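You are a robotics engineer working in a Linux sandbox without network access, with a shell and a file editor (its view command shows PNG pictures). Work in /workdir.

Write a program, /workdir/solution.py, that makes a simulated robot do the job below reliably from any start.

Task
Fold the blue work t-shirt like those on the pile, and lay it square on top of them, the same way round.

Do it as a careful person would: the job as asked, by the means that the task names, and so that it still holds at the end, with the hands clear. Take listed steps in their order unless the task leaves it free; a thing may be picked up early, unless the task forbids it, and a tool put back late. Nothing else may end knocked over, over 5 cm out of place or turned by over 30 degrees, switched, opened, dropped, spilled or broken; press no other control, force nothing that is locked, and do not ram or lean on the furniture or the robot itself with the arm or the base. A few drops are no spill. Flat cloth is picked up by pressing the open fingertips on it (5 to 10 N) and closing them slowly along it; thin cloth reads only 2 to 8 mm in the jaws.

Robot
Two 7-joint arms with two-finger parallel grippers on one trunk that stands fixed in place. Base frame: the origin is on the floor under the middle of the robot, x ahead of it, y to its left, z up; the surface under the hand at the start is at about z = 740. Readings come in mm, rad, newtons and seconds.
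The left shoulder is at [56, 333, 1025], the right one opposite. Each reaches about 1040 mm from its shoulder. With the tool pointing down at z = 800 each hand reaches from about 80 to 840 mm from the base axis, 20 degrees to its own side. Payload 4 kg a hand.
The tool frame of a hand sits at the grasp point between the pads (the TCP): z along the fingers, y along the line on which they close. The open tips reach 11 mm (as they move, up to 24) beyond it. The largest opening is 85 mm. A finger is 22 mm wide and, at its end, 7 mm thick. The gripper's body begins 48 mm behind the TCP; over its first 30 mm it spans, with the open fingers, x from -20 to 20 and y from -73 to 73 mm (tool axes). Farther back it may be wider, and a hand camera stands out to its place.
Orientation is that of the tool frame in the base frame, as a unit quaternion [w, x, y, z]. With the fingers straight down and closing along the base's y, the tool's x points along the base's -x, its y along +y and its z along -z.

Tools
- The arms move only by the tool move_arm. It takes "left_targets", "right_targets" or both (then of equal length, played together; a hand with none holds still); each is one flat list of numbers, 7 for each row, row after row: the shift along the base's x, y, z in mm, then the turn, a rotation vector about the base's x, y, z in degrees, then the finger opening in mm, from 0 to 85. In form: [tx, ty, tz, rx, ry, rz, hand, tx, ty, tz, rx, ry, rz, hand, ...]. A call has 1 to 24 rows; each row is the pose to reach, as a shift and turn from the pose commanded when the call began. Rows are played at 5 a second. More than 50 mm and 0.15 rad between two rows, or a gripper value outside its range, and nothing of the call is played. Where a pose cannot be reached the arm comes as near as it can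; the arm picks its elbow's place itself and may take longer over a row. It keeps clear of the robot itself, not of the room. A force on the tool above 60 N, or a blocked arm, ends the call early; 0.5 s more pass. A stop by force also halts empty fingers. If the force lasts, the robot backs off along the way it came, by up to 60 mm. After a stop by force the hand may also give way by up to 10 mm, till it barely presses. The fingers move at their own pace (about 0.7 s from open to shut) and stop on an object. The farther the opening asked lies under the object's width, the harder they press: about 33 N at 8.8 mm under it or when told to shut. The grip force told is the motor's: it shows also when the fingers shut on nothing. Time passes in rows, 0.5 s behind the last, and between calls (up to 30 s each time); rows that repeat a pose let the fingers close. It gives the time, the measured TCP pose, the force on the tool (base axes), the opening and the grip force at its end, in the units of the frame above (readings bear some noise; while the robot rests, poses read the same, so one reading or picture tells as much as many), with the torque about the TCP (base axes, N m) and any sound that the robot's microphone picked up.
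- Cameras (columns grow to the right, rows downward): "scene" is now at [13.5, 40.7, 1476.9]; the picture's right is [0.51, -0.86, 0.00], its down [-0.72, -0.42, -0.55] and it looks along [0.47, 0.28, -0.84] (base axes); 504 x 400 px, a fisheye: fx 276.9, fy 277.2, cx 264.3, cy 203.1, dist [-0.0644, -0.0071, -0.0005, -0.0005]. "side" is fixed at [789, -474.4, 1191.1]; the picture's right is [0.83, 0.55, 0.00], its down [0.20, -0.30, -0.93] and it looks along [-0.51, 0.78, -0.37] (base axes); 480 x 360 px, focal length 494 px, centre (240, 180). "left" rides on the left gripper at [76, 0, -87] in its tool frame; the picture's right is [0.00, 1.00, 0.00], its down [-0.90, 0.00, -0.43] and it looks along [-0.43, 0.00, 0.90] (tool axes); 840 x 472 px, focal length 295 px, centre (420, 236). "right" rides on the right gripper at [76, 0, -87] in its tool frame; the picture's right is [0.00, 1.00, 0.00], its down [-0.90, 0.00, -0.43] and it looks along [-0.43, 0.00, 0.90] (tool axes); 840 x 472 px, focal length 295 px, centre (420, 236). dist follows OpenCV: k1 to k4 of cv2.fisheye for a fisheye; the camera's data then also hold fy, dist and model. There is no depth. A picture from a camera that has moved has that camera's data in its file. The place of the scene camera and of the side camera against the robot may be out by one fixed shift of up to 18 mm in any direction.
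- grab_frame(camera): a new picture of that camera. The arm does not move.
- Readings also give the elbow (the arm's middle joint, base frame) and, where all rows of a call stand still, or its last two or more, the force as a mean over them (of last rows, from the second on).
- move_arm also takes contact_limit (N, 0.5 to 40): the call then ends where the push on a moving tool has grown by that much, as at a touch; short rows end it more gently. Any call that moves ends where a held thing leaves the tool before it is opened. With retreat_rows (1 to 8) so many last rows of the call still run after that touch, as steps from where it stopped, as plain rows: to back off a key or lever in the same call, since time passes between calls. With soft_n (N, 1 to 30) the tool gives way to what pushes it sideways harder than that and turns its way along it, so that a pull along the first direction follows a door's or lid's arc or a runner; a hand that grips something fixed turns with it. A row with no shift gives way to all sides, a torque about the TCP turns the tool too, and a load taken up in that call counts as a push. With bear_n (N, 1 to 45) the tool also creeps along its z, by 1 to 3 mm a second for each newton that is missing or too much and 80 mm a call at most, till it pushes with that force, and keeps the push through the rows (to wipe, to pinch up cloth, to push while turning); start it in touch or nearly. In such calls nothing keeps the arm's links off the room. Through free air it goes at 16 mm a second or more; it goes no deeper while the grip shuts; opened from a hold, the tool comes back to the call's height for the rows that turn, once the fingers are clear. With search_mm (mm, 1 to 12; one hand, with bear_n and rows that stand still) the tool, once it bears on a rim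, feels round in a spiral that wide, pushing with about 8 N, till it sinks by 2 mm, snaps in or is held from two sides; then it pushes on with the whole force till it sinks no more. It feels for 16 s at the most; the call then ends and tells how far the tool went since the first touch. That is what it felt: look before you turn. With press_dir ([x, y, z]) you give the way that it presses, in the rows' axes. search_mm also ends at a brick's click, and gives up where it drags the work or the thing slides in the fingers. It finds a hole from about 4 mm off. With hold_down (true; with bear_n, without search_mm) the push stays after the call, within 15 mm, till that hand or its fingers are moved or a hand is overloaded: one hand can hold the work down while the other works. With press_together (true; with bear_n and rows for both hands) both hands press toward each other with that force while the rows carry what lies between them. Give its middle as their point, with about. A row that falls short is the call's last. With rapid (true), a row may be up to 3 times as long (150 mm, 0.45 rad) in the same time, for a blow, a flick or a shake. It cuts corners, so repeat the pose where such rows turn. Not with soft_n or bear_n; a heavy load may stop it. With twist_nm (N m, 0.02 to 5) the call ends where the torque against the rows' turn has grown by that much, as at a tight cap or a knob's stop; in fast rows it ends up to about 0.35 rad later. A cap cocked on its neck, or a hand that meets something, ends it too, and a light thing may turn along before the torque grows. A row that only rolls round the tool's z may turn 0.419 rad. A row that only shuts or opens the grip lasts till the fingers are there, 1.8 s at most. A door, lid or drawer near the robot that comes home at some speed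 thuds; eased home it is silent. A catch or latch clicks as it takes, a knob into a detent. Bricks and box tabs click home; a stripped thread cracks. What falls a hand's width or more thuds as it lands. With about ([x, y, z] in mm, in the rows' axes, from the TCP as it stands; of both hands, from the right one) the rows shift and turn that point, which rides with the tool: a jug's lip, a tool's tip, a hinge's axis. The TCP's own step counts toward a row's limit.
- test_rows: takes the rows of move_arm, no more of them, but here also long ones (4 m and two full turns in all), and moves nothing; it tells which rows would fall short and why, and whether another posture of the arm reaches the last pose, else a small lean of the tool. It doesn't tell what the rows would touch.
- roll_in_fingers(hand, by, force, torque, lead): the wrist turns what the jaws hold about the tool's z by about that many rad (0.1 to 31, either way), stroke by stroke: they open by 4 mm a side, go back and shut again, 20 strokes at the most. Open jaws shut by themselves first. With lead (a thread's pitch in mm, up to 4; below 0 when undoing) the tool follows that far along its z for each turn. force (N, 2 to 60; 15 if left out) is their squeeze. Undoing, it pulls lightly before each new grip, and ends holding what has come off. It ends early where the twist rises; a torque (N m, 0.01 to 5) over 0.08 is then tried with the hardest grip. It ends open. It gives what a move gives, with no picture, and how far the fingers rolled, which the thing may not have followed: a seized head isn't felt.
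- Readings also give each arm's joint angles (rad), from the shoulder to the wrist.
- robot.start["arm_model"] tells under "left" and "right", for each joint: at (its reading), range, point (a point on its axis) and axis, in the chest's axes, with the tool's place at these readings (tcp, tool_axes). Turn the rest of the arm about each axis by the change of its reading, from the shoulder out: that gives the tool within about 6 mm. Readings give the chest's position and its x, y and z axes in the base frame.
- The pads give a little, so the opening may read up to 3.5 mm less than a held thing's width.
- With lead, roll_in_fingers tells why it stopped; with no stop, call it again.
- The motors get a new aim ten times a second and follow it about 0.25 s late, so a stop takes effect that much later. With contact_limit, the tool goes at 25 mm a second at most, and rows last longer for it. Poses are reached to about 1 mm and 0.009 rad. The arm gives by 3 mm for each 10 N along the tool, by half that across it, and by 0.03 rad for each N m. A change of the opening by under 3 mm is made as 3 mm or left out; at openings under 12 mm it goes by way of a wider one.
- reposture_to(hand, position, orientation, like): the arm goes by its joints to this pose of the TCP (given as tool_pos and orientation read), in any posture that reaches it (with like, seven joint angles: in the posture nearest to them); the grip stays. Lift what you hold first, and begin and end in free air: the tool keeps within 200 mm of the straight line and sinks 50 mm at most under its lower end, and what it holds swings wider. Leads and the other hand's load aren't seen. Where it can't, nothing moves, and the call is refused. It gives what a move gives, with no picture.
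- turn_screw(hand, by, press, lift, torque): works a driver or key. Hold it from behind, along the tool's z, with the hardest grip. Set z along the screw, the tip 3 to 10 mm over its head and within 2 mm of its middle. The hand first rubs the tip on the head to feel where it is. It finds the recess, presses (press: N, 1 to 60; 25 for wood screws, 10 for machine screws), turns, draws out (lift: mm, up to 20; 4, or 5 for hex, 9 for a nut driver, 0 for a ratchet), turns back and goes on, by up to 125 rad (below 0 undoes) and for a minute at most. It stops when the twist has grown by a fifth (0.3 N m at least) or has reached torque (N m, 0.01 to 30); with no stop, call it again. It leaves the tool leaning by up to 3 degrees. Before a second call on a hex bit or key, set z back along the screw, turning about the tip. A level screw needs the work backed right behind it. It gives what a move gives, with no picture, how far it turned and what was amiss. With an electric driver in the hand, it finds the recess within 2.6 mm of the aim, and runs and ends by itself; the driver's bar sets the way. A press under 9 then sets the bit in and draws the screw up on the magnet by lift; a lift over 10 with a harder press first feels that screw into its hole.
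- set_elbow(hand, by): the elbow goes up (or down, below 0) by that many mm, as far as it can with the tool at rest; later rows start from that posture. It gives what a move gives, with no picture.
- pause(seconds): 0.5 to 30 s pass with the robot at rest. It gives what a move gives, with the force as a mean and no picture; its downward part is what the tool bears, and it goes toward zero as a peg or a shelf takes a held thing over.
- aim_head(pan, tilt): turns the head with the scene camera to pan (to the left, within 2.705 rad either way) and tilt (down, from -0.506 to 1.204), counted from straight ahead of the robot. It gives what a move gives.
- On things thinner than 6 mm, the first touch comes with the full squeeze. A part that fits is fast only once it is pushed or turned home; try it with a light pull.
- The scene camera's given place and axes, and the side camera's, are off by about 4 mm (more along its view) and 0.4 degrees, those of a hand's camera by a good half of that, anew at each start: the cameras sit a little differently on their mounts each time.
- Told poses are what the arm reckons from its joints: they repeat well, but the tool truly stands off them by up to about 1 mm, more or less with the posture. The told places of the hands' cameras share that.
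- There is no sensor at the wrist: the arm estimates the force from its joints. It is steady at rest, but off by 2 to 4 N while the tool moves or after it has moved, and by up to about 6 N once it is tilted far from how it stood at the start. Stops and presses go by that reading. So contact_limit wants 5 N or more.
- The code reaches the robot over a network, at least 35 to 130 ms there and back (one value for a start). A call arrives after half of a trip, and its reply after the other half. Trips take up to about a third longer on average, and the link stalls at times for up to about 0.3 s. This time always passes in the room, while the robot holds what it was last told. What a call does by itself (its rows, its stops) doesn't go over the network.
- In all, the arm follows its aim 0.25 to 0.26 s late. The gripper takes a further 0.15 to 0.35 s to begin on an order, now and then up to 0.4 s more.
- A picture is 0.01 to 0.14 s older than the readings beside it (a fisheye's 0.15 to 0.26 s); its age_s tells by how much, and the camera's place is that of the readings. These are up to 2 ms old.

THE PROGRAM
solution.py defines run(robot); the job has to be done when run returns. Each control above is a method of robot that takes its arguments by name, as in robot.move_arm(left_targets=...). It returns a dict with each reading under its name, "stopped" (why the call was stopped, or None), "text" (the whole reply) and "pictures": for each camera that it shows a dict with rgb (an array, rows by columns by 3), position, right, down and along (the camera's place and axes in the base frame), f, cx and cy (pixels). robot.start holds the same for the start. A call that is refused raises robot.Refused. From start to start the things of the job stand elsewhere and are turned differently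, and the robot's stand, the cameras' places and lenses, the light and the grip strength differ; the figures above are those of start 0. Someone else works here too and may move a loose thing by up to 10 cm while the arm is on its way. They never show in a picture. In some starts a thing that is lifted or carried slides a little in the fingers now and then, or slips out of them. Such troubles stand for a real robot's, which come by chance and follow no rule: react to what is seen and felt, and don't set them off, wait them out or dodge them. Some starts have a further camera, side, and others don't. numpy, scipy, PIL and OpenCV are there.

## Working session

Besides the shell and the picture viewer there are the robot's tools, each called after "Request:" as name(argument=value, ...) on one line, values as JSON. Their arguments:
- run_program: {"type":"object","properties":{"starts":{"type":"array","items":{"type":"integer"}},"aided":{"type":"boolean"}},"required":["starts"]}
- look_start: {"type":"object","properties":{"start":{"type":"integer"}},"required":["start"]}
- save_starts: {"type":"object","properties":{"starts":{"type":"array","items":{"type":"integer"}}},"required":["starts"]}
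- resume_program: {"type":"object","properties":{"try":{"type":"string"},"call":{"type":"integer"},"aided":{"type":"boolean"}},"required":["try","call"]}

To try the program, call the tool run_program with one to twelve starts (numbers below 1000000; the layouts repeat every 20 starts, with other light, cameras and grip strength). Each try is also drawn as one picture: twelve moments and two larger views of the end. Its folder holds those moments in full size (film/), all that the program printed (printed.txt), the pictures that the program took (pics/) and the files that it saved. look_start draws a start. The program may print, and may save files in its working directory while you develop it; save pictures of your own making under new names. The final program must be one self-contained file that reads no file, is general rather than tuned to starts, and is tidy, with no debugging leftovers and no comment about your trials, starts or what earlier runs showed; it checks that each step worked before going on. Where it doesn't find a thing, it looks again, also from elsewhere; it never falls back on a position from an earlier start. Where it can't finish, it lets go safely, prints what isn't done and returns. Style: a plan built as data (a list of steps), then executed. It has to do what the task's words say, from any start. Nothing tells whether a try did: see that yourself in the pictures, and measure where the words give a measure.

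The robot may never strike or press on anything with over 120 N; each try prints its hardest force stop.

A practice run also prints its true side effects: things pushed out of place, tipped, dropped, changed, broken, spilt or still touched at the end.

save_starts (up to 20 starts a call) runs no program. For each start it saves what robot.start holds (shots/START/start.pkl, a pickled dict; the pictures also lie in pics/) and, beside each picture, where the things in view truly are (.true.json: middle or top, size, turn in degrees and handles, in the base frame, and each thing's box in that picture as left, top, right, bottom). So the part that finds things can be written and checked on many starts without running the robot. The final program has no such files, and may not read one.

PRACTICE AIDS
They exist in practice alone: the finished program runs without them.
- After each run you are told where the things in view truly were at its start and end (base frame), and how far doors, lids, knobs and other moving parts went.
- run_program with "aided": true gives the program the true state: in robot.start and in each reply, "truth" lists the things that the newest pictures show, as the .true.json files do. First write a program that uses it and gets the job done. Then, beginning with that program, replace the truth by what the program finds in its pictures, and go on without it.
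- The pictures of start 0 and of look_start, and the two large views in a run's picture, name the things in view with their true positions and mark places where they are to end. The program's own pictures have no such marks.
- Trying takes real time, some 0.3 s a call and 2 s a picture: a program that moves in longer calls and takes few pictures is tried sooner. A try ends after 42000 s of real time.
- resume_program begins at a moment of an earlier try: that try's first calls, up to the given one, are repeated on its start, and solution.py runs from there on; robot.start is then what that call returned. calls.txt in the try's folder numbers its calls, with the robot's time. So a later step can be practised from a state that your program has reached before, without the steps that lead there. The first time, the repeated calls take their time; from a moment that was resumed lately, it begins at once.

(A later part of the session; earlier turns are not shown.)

```bash
cd /workdir; python3 -c "
import json,glob,pickle
for i in range(20):
    s=pickle.load(open(f'shots/{i}/start.pkl','rb'))
    print(i,list(s['pictures']), s['left_tool_pos'],s['right_tool_pos'],s['head pan, tilt'],s['chest position'])
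    seen={}
    for f in glob.glob(f'shots/{i}/pics/*.true.json'):
        d=json.load(open(f))
        for t in (d if isinstance(d,list) else d.get('things',d)):
            seen[(t['name'],str(t.get('middle',t.get('top'))))]={k:v for k,v in t.items() if k not in ('box',)}
    for v in seen.values(): print('   ',v)
"
```

```text
0 ['scene', 'right', 'left', 'side'] [437.3, 323.2, 1096.4] [438.1, -139.9, 1084.0] [0.529, 0.993] [-0.0, 0.1, 1024.7]
    {'name': 'blue work t-shirt', 'centre': [571.0, 43.0, 777.0], 'corners': [[446.0, -49.0, 751.0], [647.0, -17.0, 798.0], [696.0, 135.0, 742.0], [522.0, 190.0, 741.0]], 'top_z': 848.0, 'own_corners': [[466.0, 22.0, 742.0], [571.0, 77.0, 742.0], [502.0, 172.0, 741.0], [513.0, -3.0, 741.0]], 'lies_open': 0.14, 'neck': [696.0, 124.0, 742.0]}
    {'name': 'folded blue t-shirt', 'centre': [498.0, -347.0, 749.0], 'size': [286.0, 372.0, 20.0], 'yaw': -91.0, 'tilt': 0, 'foot_top_z': [736.0, 762.0]}
    {'name': 'red towel', 'centre': [482.0, 597.0, 767.0], 'corners': [[415.0, 658.0, 770.0], [409.0, 495.0, 745.0], [587.0, 518.0, 760.0], [577.0, 715.0, 741.0]], 'top_z': 815.0, 'own_corners': [[453.0, 618.0, 745.0], [409.0, 495.0, 745.0], [559.0, 553.0, 768.0], [577.0, 715.0, 741.0]], 'lies_open': 0.25}
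    {'name': 'brush pot', 'centre': [636.0, 495.0, 765.0], 'size': [71.0, 71.0, 50.0], 'yaw': -90.0, 'tilt': 0, 'foot_top_z': [740.0, 790.0]}
    {'name': 'steel tray', 'centre': [447.0, 587.0, 752.0], 'size': [260.0, 225.0, 25.0], 'yaw': -90.0, 'tilt': 0, 'foot_top_z': [740.0, 765.0]}
1 ['scene', 'right', 'left', 'side'] [450.9, -89.5, 1061.2] [420.2, -465.8, 1119.1] [-0.782, 0.538] [0.0, 0.1, 1024.9]
    {'name': 'blue work t-shirt', 'centre': [607.0, -282.0, 777.0], 'corners': [[513.0, -159.0, 741.0], [518.0, -410.0, 751.0], [698.0, -315.0, 798.0], [696.0, -155.0, 742.0]], 'top_z': 848.0, 'own_corners': [[515.0, -336.0, 742.0], [596.0, -250.0, 742.0], [500.0, -182.0, 741.0], [567.0, -345.0, 741.0]], 'lies_open': 0.14, 'neck': [699.0, -166.0, 742.0]}
    {'name': 'brush pot', 'centre': [636.0, 95.0, 765.0], 'size': [71.0, 71.0, 50.0], 'yaw': -90.0, 'tilt': 0, 'foot_top_z': [740.0, 790.0]}
    {'name': 'red towel', 'centre': [482.0, 197.0, 767.0], 'corners': [[415.0, 258.0, 770.0], [409.0, 95.0, 745.0], [587.0, 118.0, 760.0], [577.0, 315.0, 741.0]], 'top_z': 815.0, 'own_corners': [[453.0, 218.0, 745.0], [409.0, 95.0, 745.0], [559.0, 153.0, 768.0], [577.0, 315.0, 741.0]], 'lies_open': 0.25}
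    {'name': 'steel tray', 'centre': [447.0, 187.0, 752.0], 'size': [260.0, 225.0, 25.0], 'yaw': -90.0, 'tilt': 0, 'foot_top_z': [740.0, 765.0]}
    {'name': 'pot brush', 'centre': [734.0, 105.0, 802.0], 'size': [13.0, 13.0, 118.0], 'yaw': -90.0, 'tilt': 0, 'foot_top_z': [743.0, 861.0]}
    {'name': 'pot strainer', 'centre': [620.0, 191.0, 760.0], 'size': [48.0, 48.0, 40.0], 'yaw': -90.0, 'tilt': 0, 'foot_top_z': [740.0, 780.0]}
2 ['scene', 'right', 'left', 'side'] [512.7, 178.7, 1047.1] [485.4, -244.9, 1056.8] [-0.237, 0.977] [-0.1, -0.1, 1024.9]
    {'name': 'blue work t-shirt', 'centre': [539.0, -83.0, 777.0], 'corners': [[431.0, 28.0, 741.0], [465.0, -220.0, 751.0], [633.0, -105.0, 798.0], [612.0, 53.0, 742.0]], 'top_z': 848.0, 'own_corners': [[453.0, -147.0, 742.0], [525.0, -53.0, 742.0], [421.0, 4.0, 741.0], [506.0, -150.0, 741.0]], 'lies_open': 0.14, 'neck': [617.0, 43.0, 742.0]}
    {'name': 'pot brush', 'centre': [684.0, 355.0, 802.0], 'size': [13.0, 13.0, 118.0], 'yaw': -90.0, 'tilt': 0, 'foot_top_z': [743.0, 861.0]}
    {'name': 'brush pot', 'centre': [586.0, 345.0, 765.0], 'size': [71.0, 71.0, 50.0], 'yaw': -90.0, 'tilt': 0, 'foot_top_z': [740.0, 790.0]}
    {'name': 'brush block', 'centre': [684.0, 355.0, 753.0], 'size': [54.0, 54.0, 27.0], 'yaw': -90.0, 'tilt': 0, 'foot_top_z': [740.0, 767.0]}
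    {'name': 'folded blue t-shirt', 'centre': [448.0, -497.0, 749.0], 'size': [286.0, 372.0, 20.0], 'yaw': -91.0, 'tilt': 0, 'foot_top_z': [736.0, 762.0]}
    {'name': 'pot strainer', 'centre': [570.0, 441.0, 760.0], 'size': [48.0, 48.0, 40.0], 'yaw': -90.0, 'tilt': 0, 'foot_top_z': [740.0, 780.0]}
    {'name': 'red towel', 'centre': [432.0, 447.0, 767.0], 'corners': [[365.0, 508.0, 770.0], [359.0, 345.0, 745.0], [537.0, 368.0, 760.0], [527.0, 565.0, 741.0]], 'top_z': 815.0, 'own_corners': [[403.0, 468.0, 745.0], [359.0, 345.0, 745.0], [509.0, 403.0, 768.0], [527.0, 565.0, 741.0]], 'lies_open': 0.25}
    {'name': 'steel tray', 'centre': [397.0, 437.0, 752.0], 'size': [260.0, 225.0, 25.0], 'yaw': -90.0, 'tilt': 0, 'foot_top_z': [740.0, 765.0]}
    {'name': 'dust lid', 'centre': [658.0, 437.0, 750.0], 'size': [35.0, 35.0, 20.0], 'yaw': -90.0, 'tilt': 0, 'foot_top_z': [740.0, 760.0]}
    {'name': 'brush pot leaflet', 'centre': [841.0, 372.0, 873.0], 'size': [420.0, 193.0, 265.0], 'yaw': -90.0, 'tilt': 0, 'foot_top_z': [740.0, 1005.0]}
    {'name': 'pot funnel', 'centre': [570.0, 523.0, 762.0], 'size': [48.0, 48.0, 44.0], 'yaw': -90.0, 'tilt': 0, 'foot_top_z': [740.0, 784.0]}
3 ['scene', 'right', 'left', 'side'] [500.5, 211.4, 1016.0] [513.5, -177.4, 1043.1] [-0.068, 1.026] [0.1, 0.0, 1024.9]
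    {'name': 'blue work t-shirt', 'centre': [559.0, -32.0, 777.0], 'corners': [[457.0, -150.0, 751.0], [646.0, -75.0, 798.0], [660.0, 85.0, 742.0], [478.0, 100.0, 741.0]], 'top_z': 848.0, 'own_corners': [[462.0, -76.0, 742.0], [552.0, 1.0, 742.0], [463.0, 78.0, 741.0], [512.0, -91.0, 741.0]], 'lies_open': 0.14, 'neck': [663.0, 74.0, 742.0]}
    {'name': 'brush pot', 'centre': [636.0, 395.0, 765.0], 'size': [71.0, 71.0, 50.0], 'yaw': -90.0, 'tilt': 0, 'foot_top_z': [740.0, 790.0]}
    {'name': 'pot brush', 'centre': [734.0, 405.0, 802.0], 'size': [13.0, 13.0, 118.0], 'yaw': -90.0, 'tilt': 0, 'foot_top_z': [743.0, 861.0]}
    {'name': 'red towel', 'centre': [483.0, 497.0, 767.0], 'corners': [[415.0, 558.0, 770.0], [409.0, 395.0, 745.0], [587.0, 418.0, 760.0], [577.0, 614.0, 741.0]], 'top_z': 815.0, 'own_corners': [[453.0, 518.0, 745.0], [409.0, 395.0, 745.0], [559.0, 453.0, 768.0], [577.0, 614.0, 741.0]], 'lies_open': 0.25}
    {'name': 'folded blue t-shirt', 'centre': [498.0, -447.0, 749.0], 'size': [286.0, 372.0, 20.0], 'yaw': -91.0, 'tilt': 0, 'foot_top_z': [736.0, 762.0]}
    {'name': 'steel tray', 'centre': [447.0, 487.0, 752.0], 'size': [260.0, 225.0, 25.0], 'yaw': -90.0, 'tilt': 0, 'foot_top_z': [740.0, 765.0]}
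    {'name': 'pot strainer', 'centre': [620.0, 491.0, 760.0], 'size': [48.0, 48.0, 40.0], 'yaw': -90.0, 'tilt': 0, 'foot_top_z': [740.0, 780.0]}
    {'name': 'brush block', 'centre': [734.0, 405.0, 753.0], 'size': [54.0, 54.0, 27.0], 'yaw': -90.0, 'tilt': 0, 'foot_top_z': [740.0, 767.0]}
    {'name': 'dust lid', 'centre': [708.0, 487.0, 750.0], 'size': [35.0, 35.0, 20.0], 'yaw': -90.0, 'tilt': 0, 'foot_top_z': [740.0, 760.0]}
4 ['scene', 'right', 'left', 'side'] [415.2, 197.6, 1082.8] [428.9, -166.2, 1060.1] [-0.599, 0.881] [-0.0, -0.2, 1024.5]
    {'name': 'blue work t-shirt', 'centre': [431.0, -20.0, 777.0], 'corners': [[327.0, 94.0, 741.0], [354.0, -155.0, 751.0], [554.0, -5.0, 784.0], [509.0, 114.0, 742.0]], 'top_z': 848.0, 'own_corners': [[344.0, -82.0, 742.0], [418.0, 11.0, 742.0], [317.0, 70.0, 741.0], [397.0, -86.0, 741.0]], 'lies_open': 0.14, 'neck': [513.0, 103.0, 742.0]}
    {'name': 'brush pot', 'centre': [536.0, 395.0, 765.0], 'size': [71.0, 71.0, 50.0], 'yaw': -90.0, 'tilt': 0, 'foot_top_z': [740.0, 790.0]}
    {'name': 'pot brush', 'centre': [634.0, 405.0, 802.0], 'size': [13.0, 13.0, 118.0], 'yaw': -90.0, 'tilt': 0, 'foot_top_z': [743.0, 861.0]}
    {'name': 'folded blue t-shirt', 'centre': [398.0, -447.0, 749.0], 'size': [286.0, 372.0, 20.0], 'yaw': -91.0, 'tilt': 0, 'foot_top_z': [736.0, 762.0]}
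    {'name': 'red towel', 'centre': [382.0, 497.0, 767.0], 'corners': [[315.0, 558.0, 770.0], [309.0, 395.0, 745.0], [487.0, 418.0, 760.0], [477.0, 615.0, 741.0]], 'top_z': 815.0, 'own_corners': [[353.0, 518.0, 745.0], [309.0, 395.0, 745.0], [459.0, 453.0, 768.0], [477.0, 615.0, 741.0]], 'lies_open': 0.25}
    {'name': 'brush block', 'centre': [634.0, 405.0, 753.0], 'size': [54.0, 54.0, 27.0], 'yaw': -90.0, 'tilt': 0, 'foot_top_z': [740.0, 767.0]}
    {'name': 'pot strainer', 'centre': [520.0, 491.0, 760.0], 'size': [48.0, 48.0, 40.0], 'yaw': -90.0, 'tilt': 0, 'foot_top_z': [740.0, 780.0]}
5 ['scene', 'right', 'left', 'side'] [439.2, 135.2, 1089.2] [416.3, -194.2, 1117.0] [-0.103, 0.75] [0.0, 0.1, 1024.6]
    {'name': 'blue work t-shirt', 'centre': [483.0, 57.0, 777.0], 'corners': [[386.0, 177.0, 741.0], [397.0, -73.0, 751.0], [607.0, 65.0, 784.0], [568.0, 186.0, 742.0]], 'top_z': 848.0, 'own_corners': [[392.0, 1.0, 742.0], [472.0, 88.0, 742.0], [374.0, 154.0, 741.0], [444.0, -7.0, 741.0]], 'lies_open': 0.14, 'neck': [572.0, 175.0, 742.0]}
    {'name': 'pot brush', 'centre': [634.0, 405.0, 802.0], 'size': [13.0, 13.0, 118.0], 'yaw': -90.0, 'tilt': 0, 'foot_top_z': [743.0, 861.0]}
    {'name': 'folded blue t-shirt', 'centre': [398.0, -447.0, 749.0], 'size': [286.0, 372.0, 20.0], 'yaw': -91.0, 'tilt': 0, 'foot_top_z': [736.0, 762.0]}
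    {'name': 'brush pot', 'centre': [536.0, 395.0, 765.0], 'size': [71.0, 71.0, 50.0], 'yaw': -90.0, 'tilt': 0, 'foot_top_z': [740.0, 790.0]}
6 ['scene', 'right', 'left', 'side'] [454.0, -66.3, 1116.9] [453.2, -600.6, 1059.3] [-0.597, 0.517] [0.1, 0.0, 1025.0]
    {'name': 'blue work t-shirt', 'centre': [579.0, -406.0, 777.0], 'corners': [[463.0, -510.0, 751.0], [700.0, -430.0, 784.0], [695.0, -303.0, 742.0], [516.0, -265.0, 741.0]], 'top_z': 848.0, 'own_corners': [[477.0, -437.0, 742.0], [576.0, -373.0, 742.0], [498.0, -284.0, 741.0], [525.0, -458.0, 741.0]], 'lies_open': 0.14, 'neck': [695.0, -314.0, 742.0]}
    {'name': 'folded blue t-shirt', 'centre': [448.0, -797.0, 749.0], 'size': [286.0, 372.0, 20.0], 'yaw': -91.0, 'tilt': 0, 'foot_top_z': [736.0, 762.0]}
    {'name': 'pot brush', 'centre': [684.0, 55.0, 802.0], 'size': [13.0, 13.0, 118.0], 'yaw': -90.0, 'tilt': 0, 'foot_top_z': [743.0, 861.0]}
    {'name': 'brush pot', 'centre': [586.0, 45.0, 765.0], 'size': [71.0, 71.0, 50.0], 'yaw': -90.0, 'tilt': 0, 'foot_top_z': [740.0, 790.0]}
    {'name': 'red towel', 'centre': [433.0, 147.0, 767.0], 'corners': [[365.0, 208.0, 770.0], [359.0, 45.0, 745.0], [537.0, 68.0, 760.0], [527.0, 264.0, 741.0]], 'top_z': 815.0, 'own_corners': [[403.0, 168.0, 745.0], [359.0, 45.0, 745.0], [509.0, 103.0, 768.0], [527.0, 264.0, 741.0]], 'lies_open': 0.25}
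    {'name': 'steel tray', 'centre': [397.0, 137.0, 752.0], 'size': [260.0, 225.0, 25.0], 'yaw': -90.0, 'tilt': 0, 'foot_top_z': [740.0, 765.0]}
    {'name': 'pot strainer', 'centre': [570.0, 141.0, 760.0], 'size': [48.0, 48.0, 40.0], 'yaw': -90.0, 'tilt': 0, 'foot_top_z': [740.0, 780.0]}
    {'name': 'brush block', 'centre': [684.0, 55.0, 753.0], 'size': [54.0, 54.0, 27.0], 'yaw': -90.0, 'tilt': 0, 'foot_top_z': [740.0, 767.0]}
7 ['scene', 'right', 'left', 'side'] [453.7, -74.3, 1088.5] [399.5, -483.3, 1094.0] [-0.267, 0.96] [0.0, -0.1, 1024.8]
    {'name': 'blue work t-shirt', 'centre': [539.0, -268.0, 777.0], 'corners': [[424.0, -165.0, 741.0], [476.0, -410.0, 751.0], [660.0, -240.0, 784.0], [603.0, -127.0, 742.0]], 'top_z': 848.0, 'own_corners': [[459.0, -338.0, 742.0], [523.0, -239.0, 742.0], [416.0, -190.0, 741.0], [512.0, -337.0, 741.0]], 'lies_open': 0.14, 'neck': [608.0, -137.0, 742.0]}
    {'name': 'folded blue t-shirt', 'centre': [448.0, -697.0, 749.0], 'size': [286.0, 372.0, 20.0], 'yaw': -91.0, 'tilt': 0, 'foot_top_z': [736.0, 762.0]}
    {'name': 'brush pot', 'centre': [586.0, 145.0, 765.0], 'size': [71.0, 71.0, 50.0], 'yaw': -90.0, 'tilt': 0, 'foot_top_z': [740.0, 790.0]}
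    {'name': 'pot brush', 'centre': [684.0, 155.0, 802.0], 'size': [13.0, 13.0, 118.0], 'yaw': -90.0, 'tilt': 0, 'foot_top_z': [743.0, 861.0]}
8 ['scene', 'right', 'left', 'side'] [478.1, 258.2, 1072.8] [454.0, -75.3, 1053.0] [0.255, 1.038] [-0.1, -0.0, 1024.7]
    {'name': 'blue work t-shirt', 'centre': [603.0, 128.0, 777.0], 'corners': [[511.0, 252.0, 741.0], [513.0, 1.0, 751.0], [694.0, 94.0, 798.0], [694.0, 254.0, 742.0]], 'top_z': 848.0, 'own_corners': [[511.0, 75.0, 742.0], [593.0, 160.0, 742.0], [498.0, 229.0, 741.0], [563.0, 66.0, 741.0]], 'lies_open': 0.14, 'neck': [697.0, 243.0, 742.0]}
    {'name': 'folded blue t-shirt', 'centre': [498.0, -347.0, 749.0], 'size': [286.0, 372.0, 20.0], 'yaw': -91.0, 'tilt': 0, 'foot_top_z': [736.0, 762.0]}
    {'name': 'brush pot', 'centre': [636.0, 495.0, 765.0], 'size': [71.0, 71.0, 50.0], 'yaw': -90.0, 'tilt': 0, 'foot_top_z': [740.0, 790.0]}
    {'name': 'pot brush', 'centre': [734.0, 505.0, 802.0], 'size': [13.0, 13.0, 118.0], 'yaw': -90.0, 'tilt': 0, 'foot_top_z': [743.0, 861.0]}
9 ['scene', 'right', 'left', 'side'] [489.9, 234.6, 1018.8] [472.4, -269.2, 1055.7] [0.693, 1.201] [0.0, -0.0, 1024.6]
    {'name': 'blue work t-shirt', 'centre': [423.0, 28.0, 777.0], 'corners': [[314.0, -83.0, 751.0], [507.0, -20.0, 798.0], [532.0, 138.0, 742.0], [352.0, 165.0, 741.0]], 'top_z': 848.0, 'own_corners': [[323.0, -9.0, 742.0], [418.0, 61.0, 742.0], [335.0, 145.0, 741.0], [373.0, -27.0, 741.0]], 'lies_open': 0.14, 'neck': [534.0, 127.0, 742.0]}
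    {'name': 'pot brush', 'centre': [634.0, 405.0, 802.0], 'size': [13.0, 13.0, 118.0], 'yaw': -90.0, 'tilt': 0, 'foot_top_z': [743.0, 861.0]}
    {'name': 'brush pot', 'centre': [536.0, 395.0, 765.0], 'size': [71.0, 71.0, 50.0], 'yaw': -90.0, 'tilt': 0, 'foot_top_z': [740.0, 790.0]}
    {'name': 'brush block', 'centre': [634.0, 405.0, 753.0], 'size': [54.0, 54.0, 27.0], 'yaw': -90.0, 'tilt': 0, 'foot_top_z': [740.0, 767.0]}
    {'name': 'folded blue t-shirt', 'centre': [398.0, -447.0, 749.0], 'size': [286.0, 372.0, 20.0], 'yaw': -91.0, 'tilt': 0, 'foot_top_z': [736.0, 762.0]}
    {'name': 'pot strainer', 'centre': [520.0, 491.0, 760.0], 'size': [48.0, 48.0, 40.0], 'yaw': -90.0, 'tilt': 0, 'foot_top_z': [740.0, 780.0]}
    {'name': 'red towel', 'centre': [382.0, 497.0, 767.0], 'corners': [[315.0, 558.0, 770.0], [309.0, 395.0, 745.0], [487.0, 418.0, 760.0], [477.0, 615.0, 741.0]], 'top_z': 815.0, 'own_corners': [[353.0, 518.0, 745.0], [309.0, 395.0, 745.0], [459.0, 453.0, 768.0], [477.0, 615.0, 741.0]], 'lies_open': 0.25}
    {'name': 'dust lid', 'centre': [608.0, 487.0, 750.0], 'size': [35.0, 35.0, 20.0], 'yaw': -90.0, 'tilt': 0, 'foot_top_z': [740.0, 760.0]}
    {'name': 'brush pot leaflet', 'centre': [791.0, 422.0, 873.0], 'size': [420.0, 193.0, 265.0], 'yaw': -90.0, 'tilt': 0, 'foot_top_z': [740.0, 1005.0]}
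    {'name': 'steel tray', 'centre': [347.0, 487.0, 752.0], 'size': [260.0, 225.0, 25.0], 'yaw': -90.0, 'tilt': 0, 'foot_top_z': [740.0, 765.0]}
    {'name': 'pot funnel', 'centre': [520.0, 573.0, 762.0], 'size': [48.0, 48.0, 44.0], 'yaw': -90.0, 'tilt': 0, 'foot_top_z': [740.0, 784.0]}
10 ['scene', 'right', 'left', 'side'] [375.9, -14.0, 1043.3] [475.9, -396.7, 1108.3] [-0.202, 0.834] [-0.1, -0.0, 1024.8]
    {'name': 'blue work t-shirt', 'centre': [555.0, -187.0, 777.0], 'corners': [[414.0, -254.0, 751.0], [618.0, -261.0, 798.0], [694.0, -120.0, 742.0], [534.0, -34.0, 741.0]], 'top_z': 848.0, 'own_corners': [[448.0, -188.0, 742.0], [561.0, -154.0, 742.0], [511.0, -47.0, 741.0], [489.0, -222.0, 741.0]], 'lies_open': 0.14, 'neck': [692.0, -131.0, 742.0]}
    {'name': 'folded blue t-shirt', 'centre': [498.0, -647.0, 749.0], 'size': [286.0, 372.0, 20.0], 'yaw': -91.0, 'tilt': 0, 'foot_top_z': [736.0, 762.0]}
    {'name': 'red towel', 'centre': [482.0, 297.0, 767.0], 'corners': [[415.0, 358.0, 770.0], [409.0, 195.0, 745.0], [587.0, 218.0, 760.0], [577.0, 415.0, 741.0]], 'top_z': 815.0, 'own_corners': [[453.0, 318.0, 745.0], [409.0, 195.0, 745.0], [559.0, 253.0, 768.0], [577.0, 415.0, 741.0]], 'lies_open': 0.25}
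    {'name': 'steel tray', 'centre': [447.0, 287.0, 752.0], 'size': [260.0, 225.0, 25.0], 'yaw': -90.0, 'tilt': 0, 'foot_top_z': [740.0, 765.0]}
    {'name': 'brush pot', 'centre': [636.0, 195.0, 765.0], 'size': [71.0, 71.0, 50.0], 'yaw': -90.0, 'tilt': 0, 'foot_top_z': [740.0, 790.0]}
11 ['scene', 'right', 'left', 'side'] [471.9, 269.1, 1029.4] [524.3, -142.9, 1030.3] [-0.401, 1.154] [0.1, 0.2, 1024.8]
    {'name': 'blue work t-shirt', 'centre': [570.0, 46.0, 777.0], 'corners': [[428.0, -17.0, 751.0], [679.0, -14.0, 784.0], [712.0, 109.0, 742.0], [554.0, 200.0, 741.0]], 'top_z': 848.0, 'own_corners': [[464.0, 48.0, 742.0], [578.0, 79.0, 742.0], [531.0, 187.0, 741.0], [503.0, 13.0, 741.0]], 'lies_open': 0.14, 'neck': [709.0, 98.0, 742.0]}
    {'name': 'folded blue t-shirt', 'centre': [498.0, -347.0, 749.0], 'size': [286.0, 372.0, 20.0], 'yaw': -91.0, 'tilt': 0, 'foot_top_z': [736.0, 762.0]}
    {'name': 'brush pot', 'centre': [636.0, 495.0, 765.0], 'size': [71.0, 71.0, 50.0], 'yaw': -90.0, 'tilt': 0, 'foot_top_z': [740.0, 790.0]}
    {'name': 'pot brush', 'centre': [734.0, 505.0, 802.0], 'size': [13.0, 13.0, 118.0], 'yaw': -90.0, 'tilt': 0, 'foot_top_z': [743.0, 861.0]}
    {'name': 'red towel', 'centre': [482.0, 597.0, 767.0], 'corners': [[415.0, 658.0, 770.0], [409.0, 495.0, 745.0], [587.0, 518.0, 760.0], [577.0, 715.0, 741.0]], 'top_z': 815.0, 'own_corners': [[453.0, 618.0, 745.0], [409.0, 495.0, 745.0], [559.0, 553.0, 768.0], [577.0, 715.0, 741.0]], 'lies_open': 0.25}
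    {'name': 'steel tray', 'centre': [447.0, 587.0, 752.0], 'size': [260.0, 225.0, 25.0], 'yaw': -90.0, 'tilt': 0, 'foot_top_z': [740.0, 765.0]}
    {'name': 'pot strainer', 'centre': [620.0, 591.0, 760.0], 'size': [48.0, 48.0, 40.0], 'yaw': -90.0, 'tilt': 0, 'foot_top_z': [740.0, 780.0]}
    {'name': 'brush block', 'centre': [734.0, 505.0, 753.0], 'size': [54.0, 54.0, 27.0], 'yaw': -90.0, 'tilt': 0, 'foot_top_z': [740.0, 767.0]}
12 ['scene', 'right', 'left', 'side'] [414.7, 197.5, 1079.9] [434.8, -148.5, 1100.9] [0.075, 0.981] [0.0, -0.0, 1024.7]
    {'name': 'blue work t-shirt', 'centre': [497.0, 15.0, 777.0], 'corners': [[355.0, -47.0, 751.0], [605.0, -46.0, 784.0], [640.0, 76.0, 742.0], [482.0, 169.0, 741.0]], 'top_z': 848.0, 'own_corners': [[391.0, 18.0, 742.0], [505.0, 48.0, 742.0], [459.0, 156.0, 741.0], [430.0, -17.0, 741.0]], 'lies_open': 0.14, 'neck': [637.0, 66.0, 742.0]}
    {'name': 'red towel', 'centre': [482.0, 497.0, 767.0], 'corners': [[415.0, 558.0, 770.0], [409.0, 395.0, 745.0], [587.0, 418.0, 760.0], [577.0, 615.0, 741.0]], 'top_z': 815.0, 'own_corners': [[453.0, 518.0, 745.0], [409.0, 395.0, 745.0], [559.0, 453.0, 768.0], [577.0, 615.0, 741.0]], 'lies_open': 0.25}
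    {'name': 'brush pot', 'centre': [636.0, 395.0, 765.0], 'size': [71.0, 71.0, 50.0], 'yaw': -90.0, 'tilt': 0, 'foot_top_z': [740.0, 790.0]}
    {'name': 'steel tray', 'centre': [447.0, 487.0, 752.0], 'size': [260.0, 225.0, 25.0], 'yaw': -90.0, 'tilt': 0, 'foot_top_z': [740.0, 765.0]}
13 ['scene', 'right', 'left', 'side'] [481.3, 252.8, 1052.0] [445.6, -113.6, 1107.9] [0.258, 0.99] [0.0, 0.1, 1024.7]
    {'name': 'blue work t-shirt', 'centre': [595.0, 124.0, 777.0], 'corners': [[471.0, 216.0, 741.0], [545.0, -23.0, 751.0], [692.0, 118.0, 798.0], [662.0, 262.0, 741.0]], 'top_z': 848.0, 'own_corners': [[521.0, 47.0, 742.0], [576.0, 152.0, 742.0], [465.0, 190.0, 741.0], [574.0, 53.0, 741.0]], 'lies_open': 0.14, 'neck': [651.0, 261.0, 742.0]}
    {'name': 'brush pot', 'centre': [636.0, 495.0, 765.0], 'size': [71.0, 71.0, 50.0], 'yaw': -90.0, 'tilt': 0, 'foot_top_z': [740.0, 790.0]}
    {'name': 'folded blue t-shirt', 'centre': [498.0, -347.0, 749.0], 'size': [286.0, 372.0, 20.0], 'yaw': -91.0, 'tilt': 0, 'foot_top_z': [736.0, 762.0]}
    {'name': 'pot brush', 'centre': [734.0, 505.0, 802.0], 'size': [13.0, 13.0, 118.0], 'yaw': -90.0, 'tilt': 0, 'foot_top_z': [743.0, 861.0]}
    {'name': 'red towel', 'centre': [482.0, 597.0, 767.0], 'corners': [[415.0, 658.0, 770.0], [409.0, 495.0, 745.0], [587.0, 518.0, 760.0], [577.0, 715.0, 741.0]], 'top_z': 815.0, 'own_corners': [[453.0, 618.0, 745.0], [409.0, 495.0, 745.0], [559.0, 553.0, 768.0], [577.0, 715.0, 741.0]], 'lies_open': 0.25}
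14 ['scene', 'right', 'left', 'side'] [515.9, 170.7, 1013.2] [435.4, -148.3, 1069.2] [0.419, 0.717] [0.2, -0.1, 1025.0]
    {'name': 'blue work t-shirt', 'centre': [448.0, 8.0, 777.0], 'corners': [[305.0, -52.0, 751.0], [508.0, -68.0, 797.0], [596.0, 50.0, 741.0], [434.0, 162.0, 741.0]], 'top_z': 848.0, 'own_corners': [[342.0, 12.0, 742.0], [456.0, 41.0, 742.0], [411.0, 150.0, 741.0], [381.0, -23.0, 741.0]], 'lies_open': 0.15, 'neck': [588.0, 57.0, 742.0]}
    {'name': 'pot brush', 'centre': [634.0, 405.0, 802.0], 'size': [13.0, 13.0, 118.0], 'yaw': -90.0, 'tilt': 0, 'foot_top_z': [743.0, 861.0]}
    {'name': 'brush pot', 'centre': [536.0, 395.0, 765.0], 'size': [71.0, 71.0, 50.0], 'yaw': -90.0, 'tilt': 0, 'foot_top_z': [740.0, 790.0]}
    {'name': 'brush block', 'centre': [634.0, 405.0, 753.0], 'size': [54.0, 54.0, 27.0], 'yaw': -90.0, 'tilt': 0, 'foot_top_z': [740.0, 767.0]}
    {'name': 'pot strainer', 'centre': [520.0, 491.0, 760.0], 'size': [48.0, 48.0, 40.0], 'yaw': -90.0, 'tilt': 0, 'foot_top_z': [740.0, 780.0]}
    {'name': 'brush pot leaflet', 'centre': [791.0, 422.0, 873.0], 'size': [420.0, 193.0, 265.0], 'yaw': -90.0, 'tilt': 0, 'foot_top_z': [740.0, 1005.0]}
    {'name': 'dust lid', 'centre': [608.0, 487.0, 750.0], 'size': [35.0, 35.0, 20.0], 'yaw': -90.0, 'tilt': 0, 'foot_top_z': [740.0, 760.0]}
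    {'name': 'folded blue t-shirt', 'centre': [398.0, -447.0, 749.0], 'size': [286.0, 372.0, 20.0], 'yaw': -91.0, 'tilt': 0, 'foot_top_z': [736.0, 762.0]}
    {'name': 'red towel', 'centre': [382.0, 497.0, 767.0], 'corners': [[315.0, 558.0, 770.0], [309.0, 395.0, 745.0], [487.0, 418.0, 760.0], [477.0, 615.0, 741.0]], 'top_z': 815.0, 'own_corners': [[353.0, 518.0, 745.0], [309.0, 395.0, 745.0], [459.0, 453.0, 768.0], [477.0, 615.0, 741.0]], 'lies_open': 0.25}
    {'name': 'steel tray', 'centre': [347.0, 487.0, 752.0], 'size': [260.0, 225.0, 25.0], 'yaw': -90.0, 'tilt': 0, 'foot_top_z': [740.0, 765.0]}
15 ['scene', 'right', 'left', 'side'] [542.2, -32.9, 1063.2] [468.0, -589.7, 1018.2] [-0.705, 0.672] [-0.1, -0.1, 1024.8]
    {'name': 'blue work t-shirt', 'centre': [611.0, -512.0, 777.0], 'corners': [[491.0, -611.0, 751.0], [690.0, -568.0, 798.0], [731.0, -414.0, 742.0], [554.0, -368.0, 741.0]], 'top_z': 848.0, 'own_corners': [[508.0, -539.0, 742.0], [610.0, -478.0, 742.0], [536.0, -387.0, 741.0], [556.0, -562.0, 741.0]], 'lies_open': 0.14, 'neck': [732.0, -425.0, 742.0]}
    {'name': 'red towel', 'centre': [533.0, 47.0, 767.0], 'corners': [[465.0, 108.0, 770.0], [459.0, -55.0, 745.0], [637.0, -32.0, 760.0], [627.0, 164.0, 741.0]], 'top_z': 815.0, 'own_corners': [[503.0, 68.0, 745.0], [459.0, -55.0, 745.0], [609.0, 3.0, 768.0], [627.0, 164.0, 741.0]], 'lies_open': 0.25}
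    {'name': 'steel tray', 'centre': [497.0, 37.0, 752.0], 'size': [260.0, 225.0, 25.0], 'yaw': -90.0, 'tilt': 0, 'foot_top_z': [740.0, 765.0]}
    {'name': 'pot strainer', 'centre': [670.0, 41.0, 760.0], 'size': [48.0, 48.0, 40.0], 'yaw': -90.0, 'tilt': 0, 'foot_top_z': [740.0, 780.0]}
    {'name': 'brush pot', 'centre': [686.0, -55.0, 765.0], 'size': [71.0, 71.0, 50.0], 'yaw': -90.0, 'tilt': 0, 'foot_top_z': [740.0, 790.0]}
    {'name': 'pot brush', 'centre': [784.0, -45.0, 802.0], 'size': [13.0, 13.0, 118.0], 'yaw': -90.0, 'tilt': 0, 'foot_top_z': [743.0, 861.0]}
    {'name': 'pot funnel', 'centre': [670.0, 123.0, 762.0], 'size': [48.0, 48.0, 44.0], 'yaw': -90.0, 'tilt': 0, 'foot_top_z': [740.0, 784.0]}
    {'name': 'dust lid', 'centre': [758.0, 37.0, 750.0], 'size': [35.0, 35.0, 20.0], 'yaw': -90.0, 'tilt': 0, 'foot_top_z': [740.0, 760.0]}
    {'name': 'brush block', 'centre': [784.0, -45.0, 753.0], 'size': [54.0, 54.0, 27.0], 'yaw': -90.0, 'tilt': 0, 'foot_top_z': [740.0, 767.0]}
    {'name': 'folded blue t-shirt', 'centre': [548.0, -897.0, 749.0], 'size': [286.0, 372.0, 20.0], 'yaw': -91.0, 'tilt': 0, 'foot_top_z': [736.0, 762.0]}
16 ['scene', 'right', 'left', 'side'] [441.8, 126.6, 1060.5] [428.2, -168.9, 1098.5] [0.454, 0.623] [0.0, -0.0, 1024.8]
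    {'name': 'blue work t-shirt', 'centre': [532.0, 34.0, 777.0], 'corners': [[438.0, 158.0, 742.0], [442.0, -93.0, 751.0], [622.0, 1.0, 798.0], [621.0, 161.0, 742.0]], 'top_z': 848.0, 'own_corners': [[439.0, -18.0, 742.0], [521.0, 67.0, 742.0], [426.0, 135.0, 741.0], [491.0, -28.0, 741.0]], 'lies_open': 0.14, 'neck': [624.0, 150.0, 742.0]}
    {'name': 'brush pot', 'centre': [536.0, 395.0, 765.0], 'size': [71.0, 71.0, 50.0], 'yaw': -90.0, 'tilt': 0, 'foot_top_z': [740.0, 790.0]}
    {'name': 'pot brush', 'centre': [634.0, 405.0, 802.0], 'size': [13.0, 13.0, 118.0], 'yaw': -90.0, 'tilt': 0, 'foot_top_z': [743.0, 861.0]}
    {'name': 'folded blue t-shirt', 'centre': [398.0, -447.0, 749.0], 'size': [286.0, 372.0, 20.0], 'yaw': -91.0, 'tilt': 0, 'foot_top_z': [736.0, 762.0]}
17 ['scene', 'right', 'left', 'side'] [474.0, 266.2, 1053.3] [433.6, -153.5, 1059.2] [0.082, 0.979] [-0.1, -0.0, 1024.9]
    {'name': 'blue work t-shirt', 'centre': [537.0, 92.0, 777.0], 'corners': [[405.0, 10.0, 751.0], [607.0, 25.0, 798.0], [670.0, 172.0, 742.0], [501.0, 242.0, 741.0]], 'top_z': 848.0, 'own_corners': [[431.0, 79.0, 742.0], [541.0, 125.0, 742.0], [480.0, 226.0, 741.0], [475.0, 50.0, 741.0]], 'lies_open': 0.14, 'neck': [668.0, 161.0, 742.0]}
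    {'name': 'folded blue t-shirt', 'centre': [498.0, -347.0, 749.0], 'size': [286.0, 372.0, 20.0], 'yaw': -91.0, 'tilt': 0, 'foot_top_z': [736.0, 762.0]}
    {'name': 'brush pot', 'centre': [636.0, 495.0, 765.0], 'size': [71.0, 71.0, 50.0], 'yaw': -90.0, 'tilt': 0, 'foot_top_z': [740.0, 790.0]}
    {'name': 'pot brush', 'centre': [734.0, 505.0, 802.0], 'size': [13.0, 13.0, 118.0], 'yaw': -90.0, 'tilt': 0, 'foot_top_z': [743.0, 861.0]}
    {'name': 'red towel', 'centre': [482.0, 597.0, 767.0], 'corners': [[415.0, 658.0, 770.0], [409.0, 495.0, 745.0], [587.0, 518.0, 760.0], [577.0, 715.0, 741.0]], 'top_z': 815.0, 'own_corners': [[453.0, 618.0, 745.0], [409.0, 495.0, 745.0], [559.0, 553.0, 768.0], [577.0, 715.0, 741.0]], 'lies_open': 0.25}
    {'name': 'steel tray', 'centre': [447.0, 587.0, 752.0], 'size': [260.0, 225.0, 25.0], 'yaw': -90.0, 'tilt': 0, 'foot_top_z': [740.0, 765.0]}
18 ['scene', 'right', 'left', 'side'] [453.1, -78.5, 1093.9] [411.8, -472.3, 1066.3] [-1.0, 0.967] [-0.0, -0.0, 1024.8]
    {'name': 'blue work t-shirt', 'centre': [492.0, -369.0, 777.0], 'corners': [[398.0, -246.0, 741.0], [403.0, -497.0, 751.0], [583.0, -402.0, 798.0], [581.0, -243.0, 742.0]], 'top_z': 848.0, 'own_corners': [[400.0, -423.0, 742.0], [481.0, -337.0, 742.0], [385.0, -269.0, 741.0], [452.0, -432.0, 741.0]], 'lies_open': 0.14, 'neck': [584.0, -253.0, 742.0]}
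    {'name': 'pot brush', 'centre': [634.0, 105.0, 802.0], 'size': [13.0, 13.0, 118.0], 'yaw': -90.0, 'tilt': 0, 'foot_top_z': [743.0, 861.0]}
    {'name': 'brush pot', 'centre': [536.0, 95.0, 765.0], 'size': [71.0, 71.0, 50.0], 'yaw': -90.0, 'tilt': 0, 'foot_top_z': [740.0, 790.0]}
    {'name': 'folded blue t-shirt', 'centre': [398.0, -747.0, 749.0], 'size': [286.0, 372.0, 20.0], 'yaw': -91.0, 'tilt': 0, 'foot_top_z': [736.0, 762.0]}
    {'name': 'brush block', 'centre': [634.0, 105.0, 753.0], 'size': [54.0, 54.0, 27.0], 'yaw': -90.0, 'tilt': 0, 'foot_top_z': [740.0, 767.0]}
    {'name': 'red towel', 'centre': [382.0, 197.0, 767.0], 'corners': [[315.0, 258.0, 770.0], [309.0, 95.0, 745.0], [487.0, 118.0, 760.0], [477.0, 315.0, 741.0]], 'top_z': 815.0, 'own_corners': [[353.0, 218.0, 745.0], [309.0, 95.0, 745.0], [459.0, 153.0, 768.0], [477.0, 315.0, 741.0]], 'lies_open': 0.25}
    {'name': 'pot strainer', 'centre': [520.0, 191.0, 760.0], 'size': [48.0, 48.0, 40.0], 'yaw': -90.0, 'tilt': 0, 'foot_top_z': [740.0, 780.0]}
19 ['scene', 'right', 'left', 'side'] [454.3, -66.9, 1093.9] [492.0, -545.2, 1057.1] [-0.677, 0.813] [0.0, 0.1, 1024.8]
    {'name': 'blue work t-shirt', 'centre': [469.0, -403.0, 777.0], 'corners': [[341.0, -492.0, 751.0], [543.0, -465.0, 798.0], [605.0, -331.0, 741.0], [423.0, -255.0, 741.0]], 'top_z': 848.0, 'own_corners': [[364.0, -421.0, 742.0], [470.0, -369.0, 742.0], [403.0, -272.0, 741.0], [409.0, -448.0, 741.0]], 'lies_open': 0.14, 'neck': [595.0, -326.0, 742.0]}
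    {'name': 'pot brush', 'centre': [634.0, 55.0, 802.0], 'size': [13.0, 13.0, 118.0], 'yaw': -90.0, 'tilt': 0, 'foot_top_z': [743.0, 861.0]}
    {'name': 'brush pot', 'centre': [536.0, 45.0, 765.0], 'size': [71.0, 71.0, 50.0], 'yaw': -90.0, 'tilt': 0, 'foot_top_z': [740.0, 790.0]}
    {'name': 'red towel', 'centre': [383.0, 147.0, 767.0], 'corners': [[315.0, 208.0, 770.0], [309.0, 45.0, 745.0], [487.0, 68.0, 760.0], [477.0, 264.0, 741.0]], 'top_z': 815.0, 'own_corners': [[353.0, 168.0, 745.0], [309.0, 45.0, 745.0], [459.0, 103.0, 768.0], [477.0, 264.0, 741.0]], 'lies_open': 0.25}
    {'name': 'pot strainer', 'centre': [520.0, 141.0, 760.0], 'size': [48.0, 48.0, 40.0], 'yaw': -90.0, 'tilt': 0, 'foot_top_z': [740.0, 780.0]}
    {'name': 'folded blue t-shirt', 'centre': [398.0, -797.0, 749.0], 'size': [286.0, 372.0, 20.0], 'yaw': -91.0, 'tilt': 0, 'foot_top_z': [736.0, 762.0]}
    {'name': 'brush block', 'centre': [634.0, 55.0, 753.0], 'size': [54.0, 54.0, 27.0], 'yaw': -90.0, 'tilt': 0, 'foot_top_z': [740.0, 767.0]}
    {'name': 'steel tray', 'centre': [347.0, 137.0, 752.0], 'size': [260.0, 225.0, 25.0], 'yaw': -90.0, 'tilt': 0, 'foot_top_z': [740.0, 765.0]}
    {'name': 'dust lid', 'centre': [608.0, 137.0, 750.0], 'size': [35.0, 35.0, 20.0], 'yaw': -90.0, 'tilt': 0, 'foot_top_z': [740.0, 760.0]}
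    {'name': 'pot funnel', 'centre': [520.0, 223.0, 762.0], 'size': [48.0, 48.0, 44.0], 'yaw': -90.0, 'tilt': 0, 'foot_top_z': [740.0, 784.0]}
    {'name': 'brush pot leaflet', 'centre': [791.0, 72.0, 873.0], 'size': [420.0, 193.0, 265.0], 'yaw': -90.0, 'tilt': 0, 'foot_top_z': [740.0, 1005.0]}
```

```bash
cd /workdir; mkdir -p v; python3 -c "
import pickle,cv2,numpy as np
for cam,n,sc in (('scene',4,0.9),('right',3,0.7)):
    ims=[]
    for i in range(20):
        s=pickle.load(open(f'shots/{i}/start.pkl','rb'))
        im=s['pictures'][cam]['rgb'][:,:,::-1].copy()
        im=cv2.resize(im,None,fx=sc,fy=sc,interpolation=cv2.INTER_AREA)
        cv2.putText(im,str(i),(5,25),0,0.9,(0,255,255),2)
        ims.append(im)
    while len(ims)%n: ims.append(ims[0]*0)
    rows=[np.hstack(ims[k:k+n]) for k in range(0,len(ims),n)]
    cv2.imwrite(f'v/m_{cam}.png',np.vstack(rows))
"
```

```text
(no output)
```

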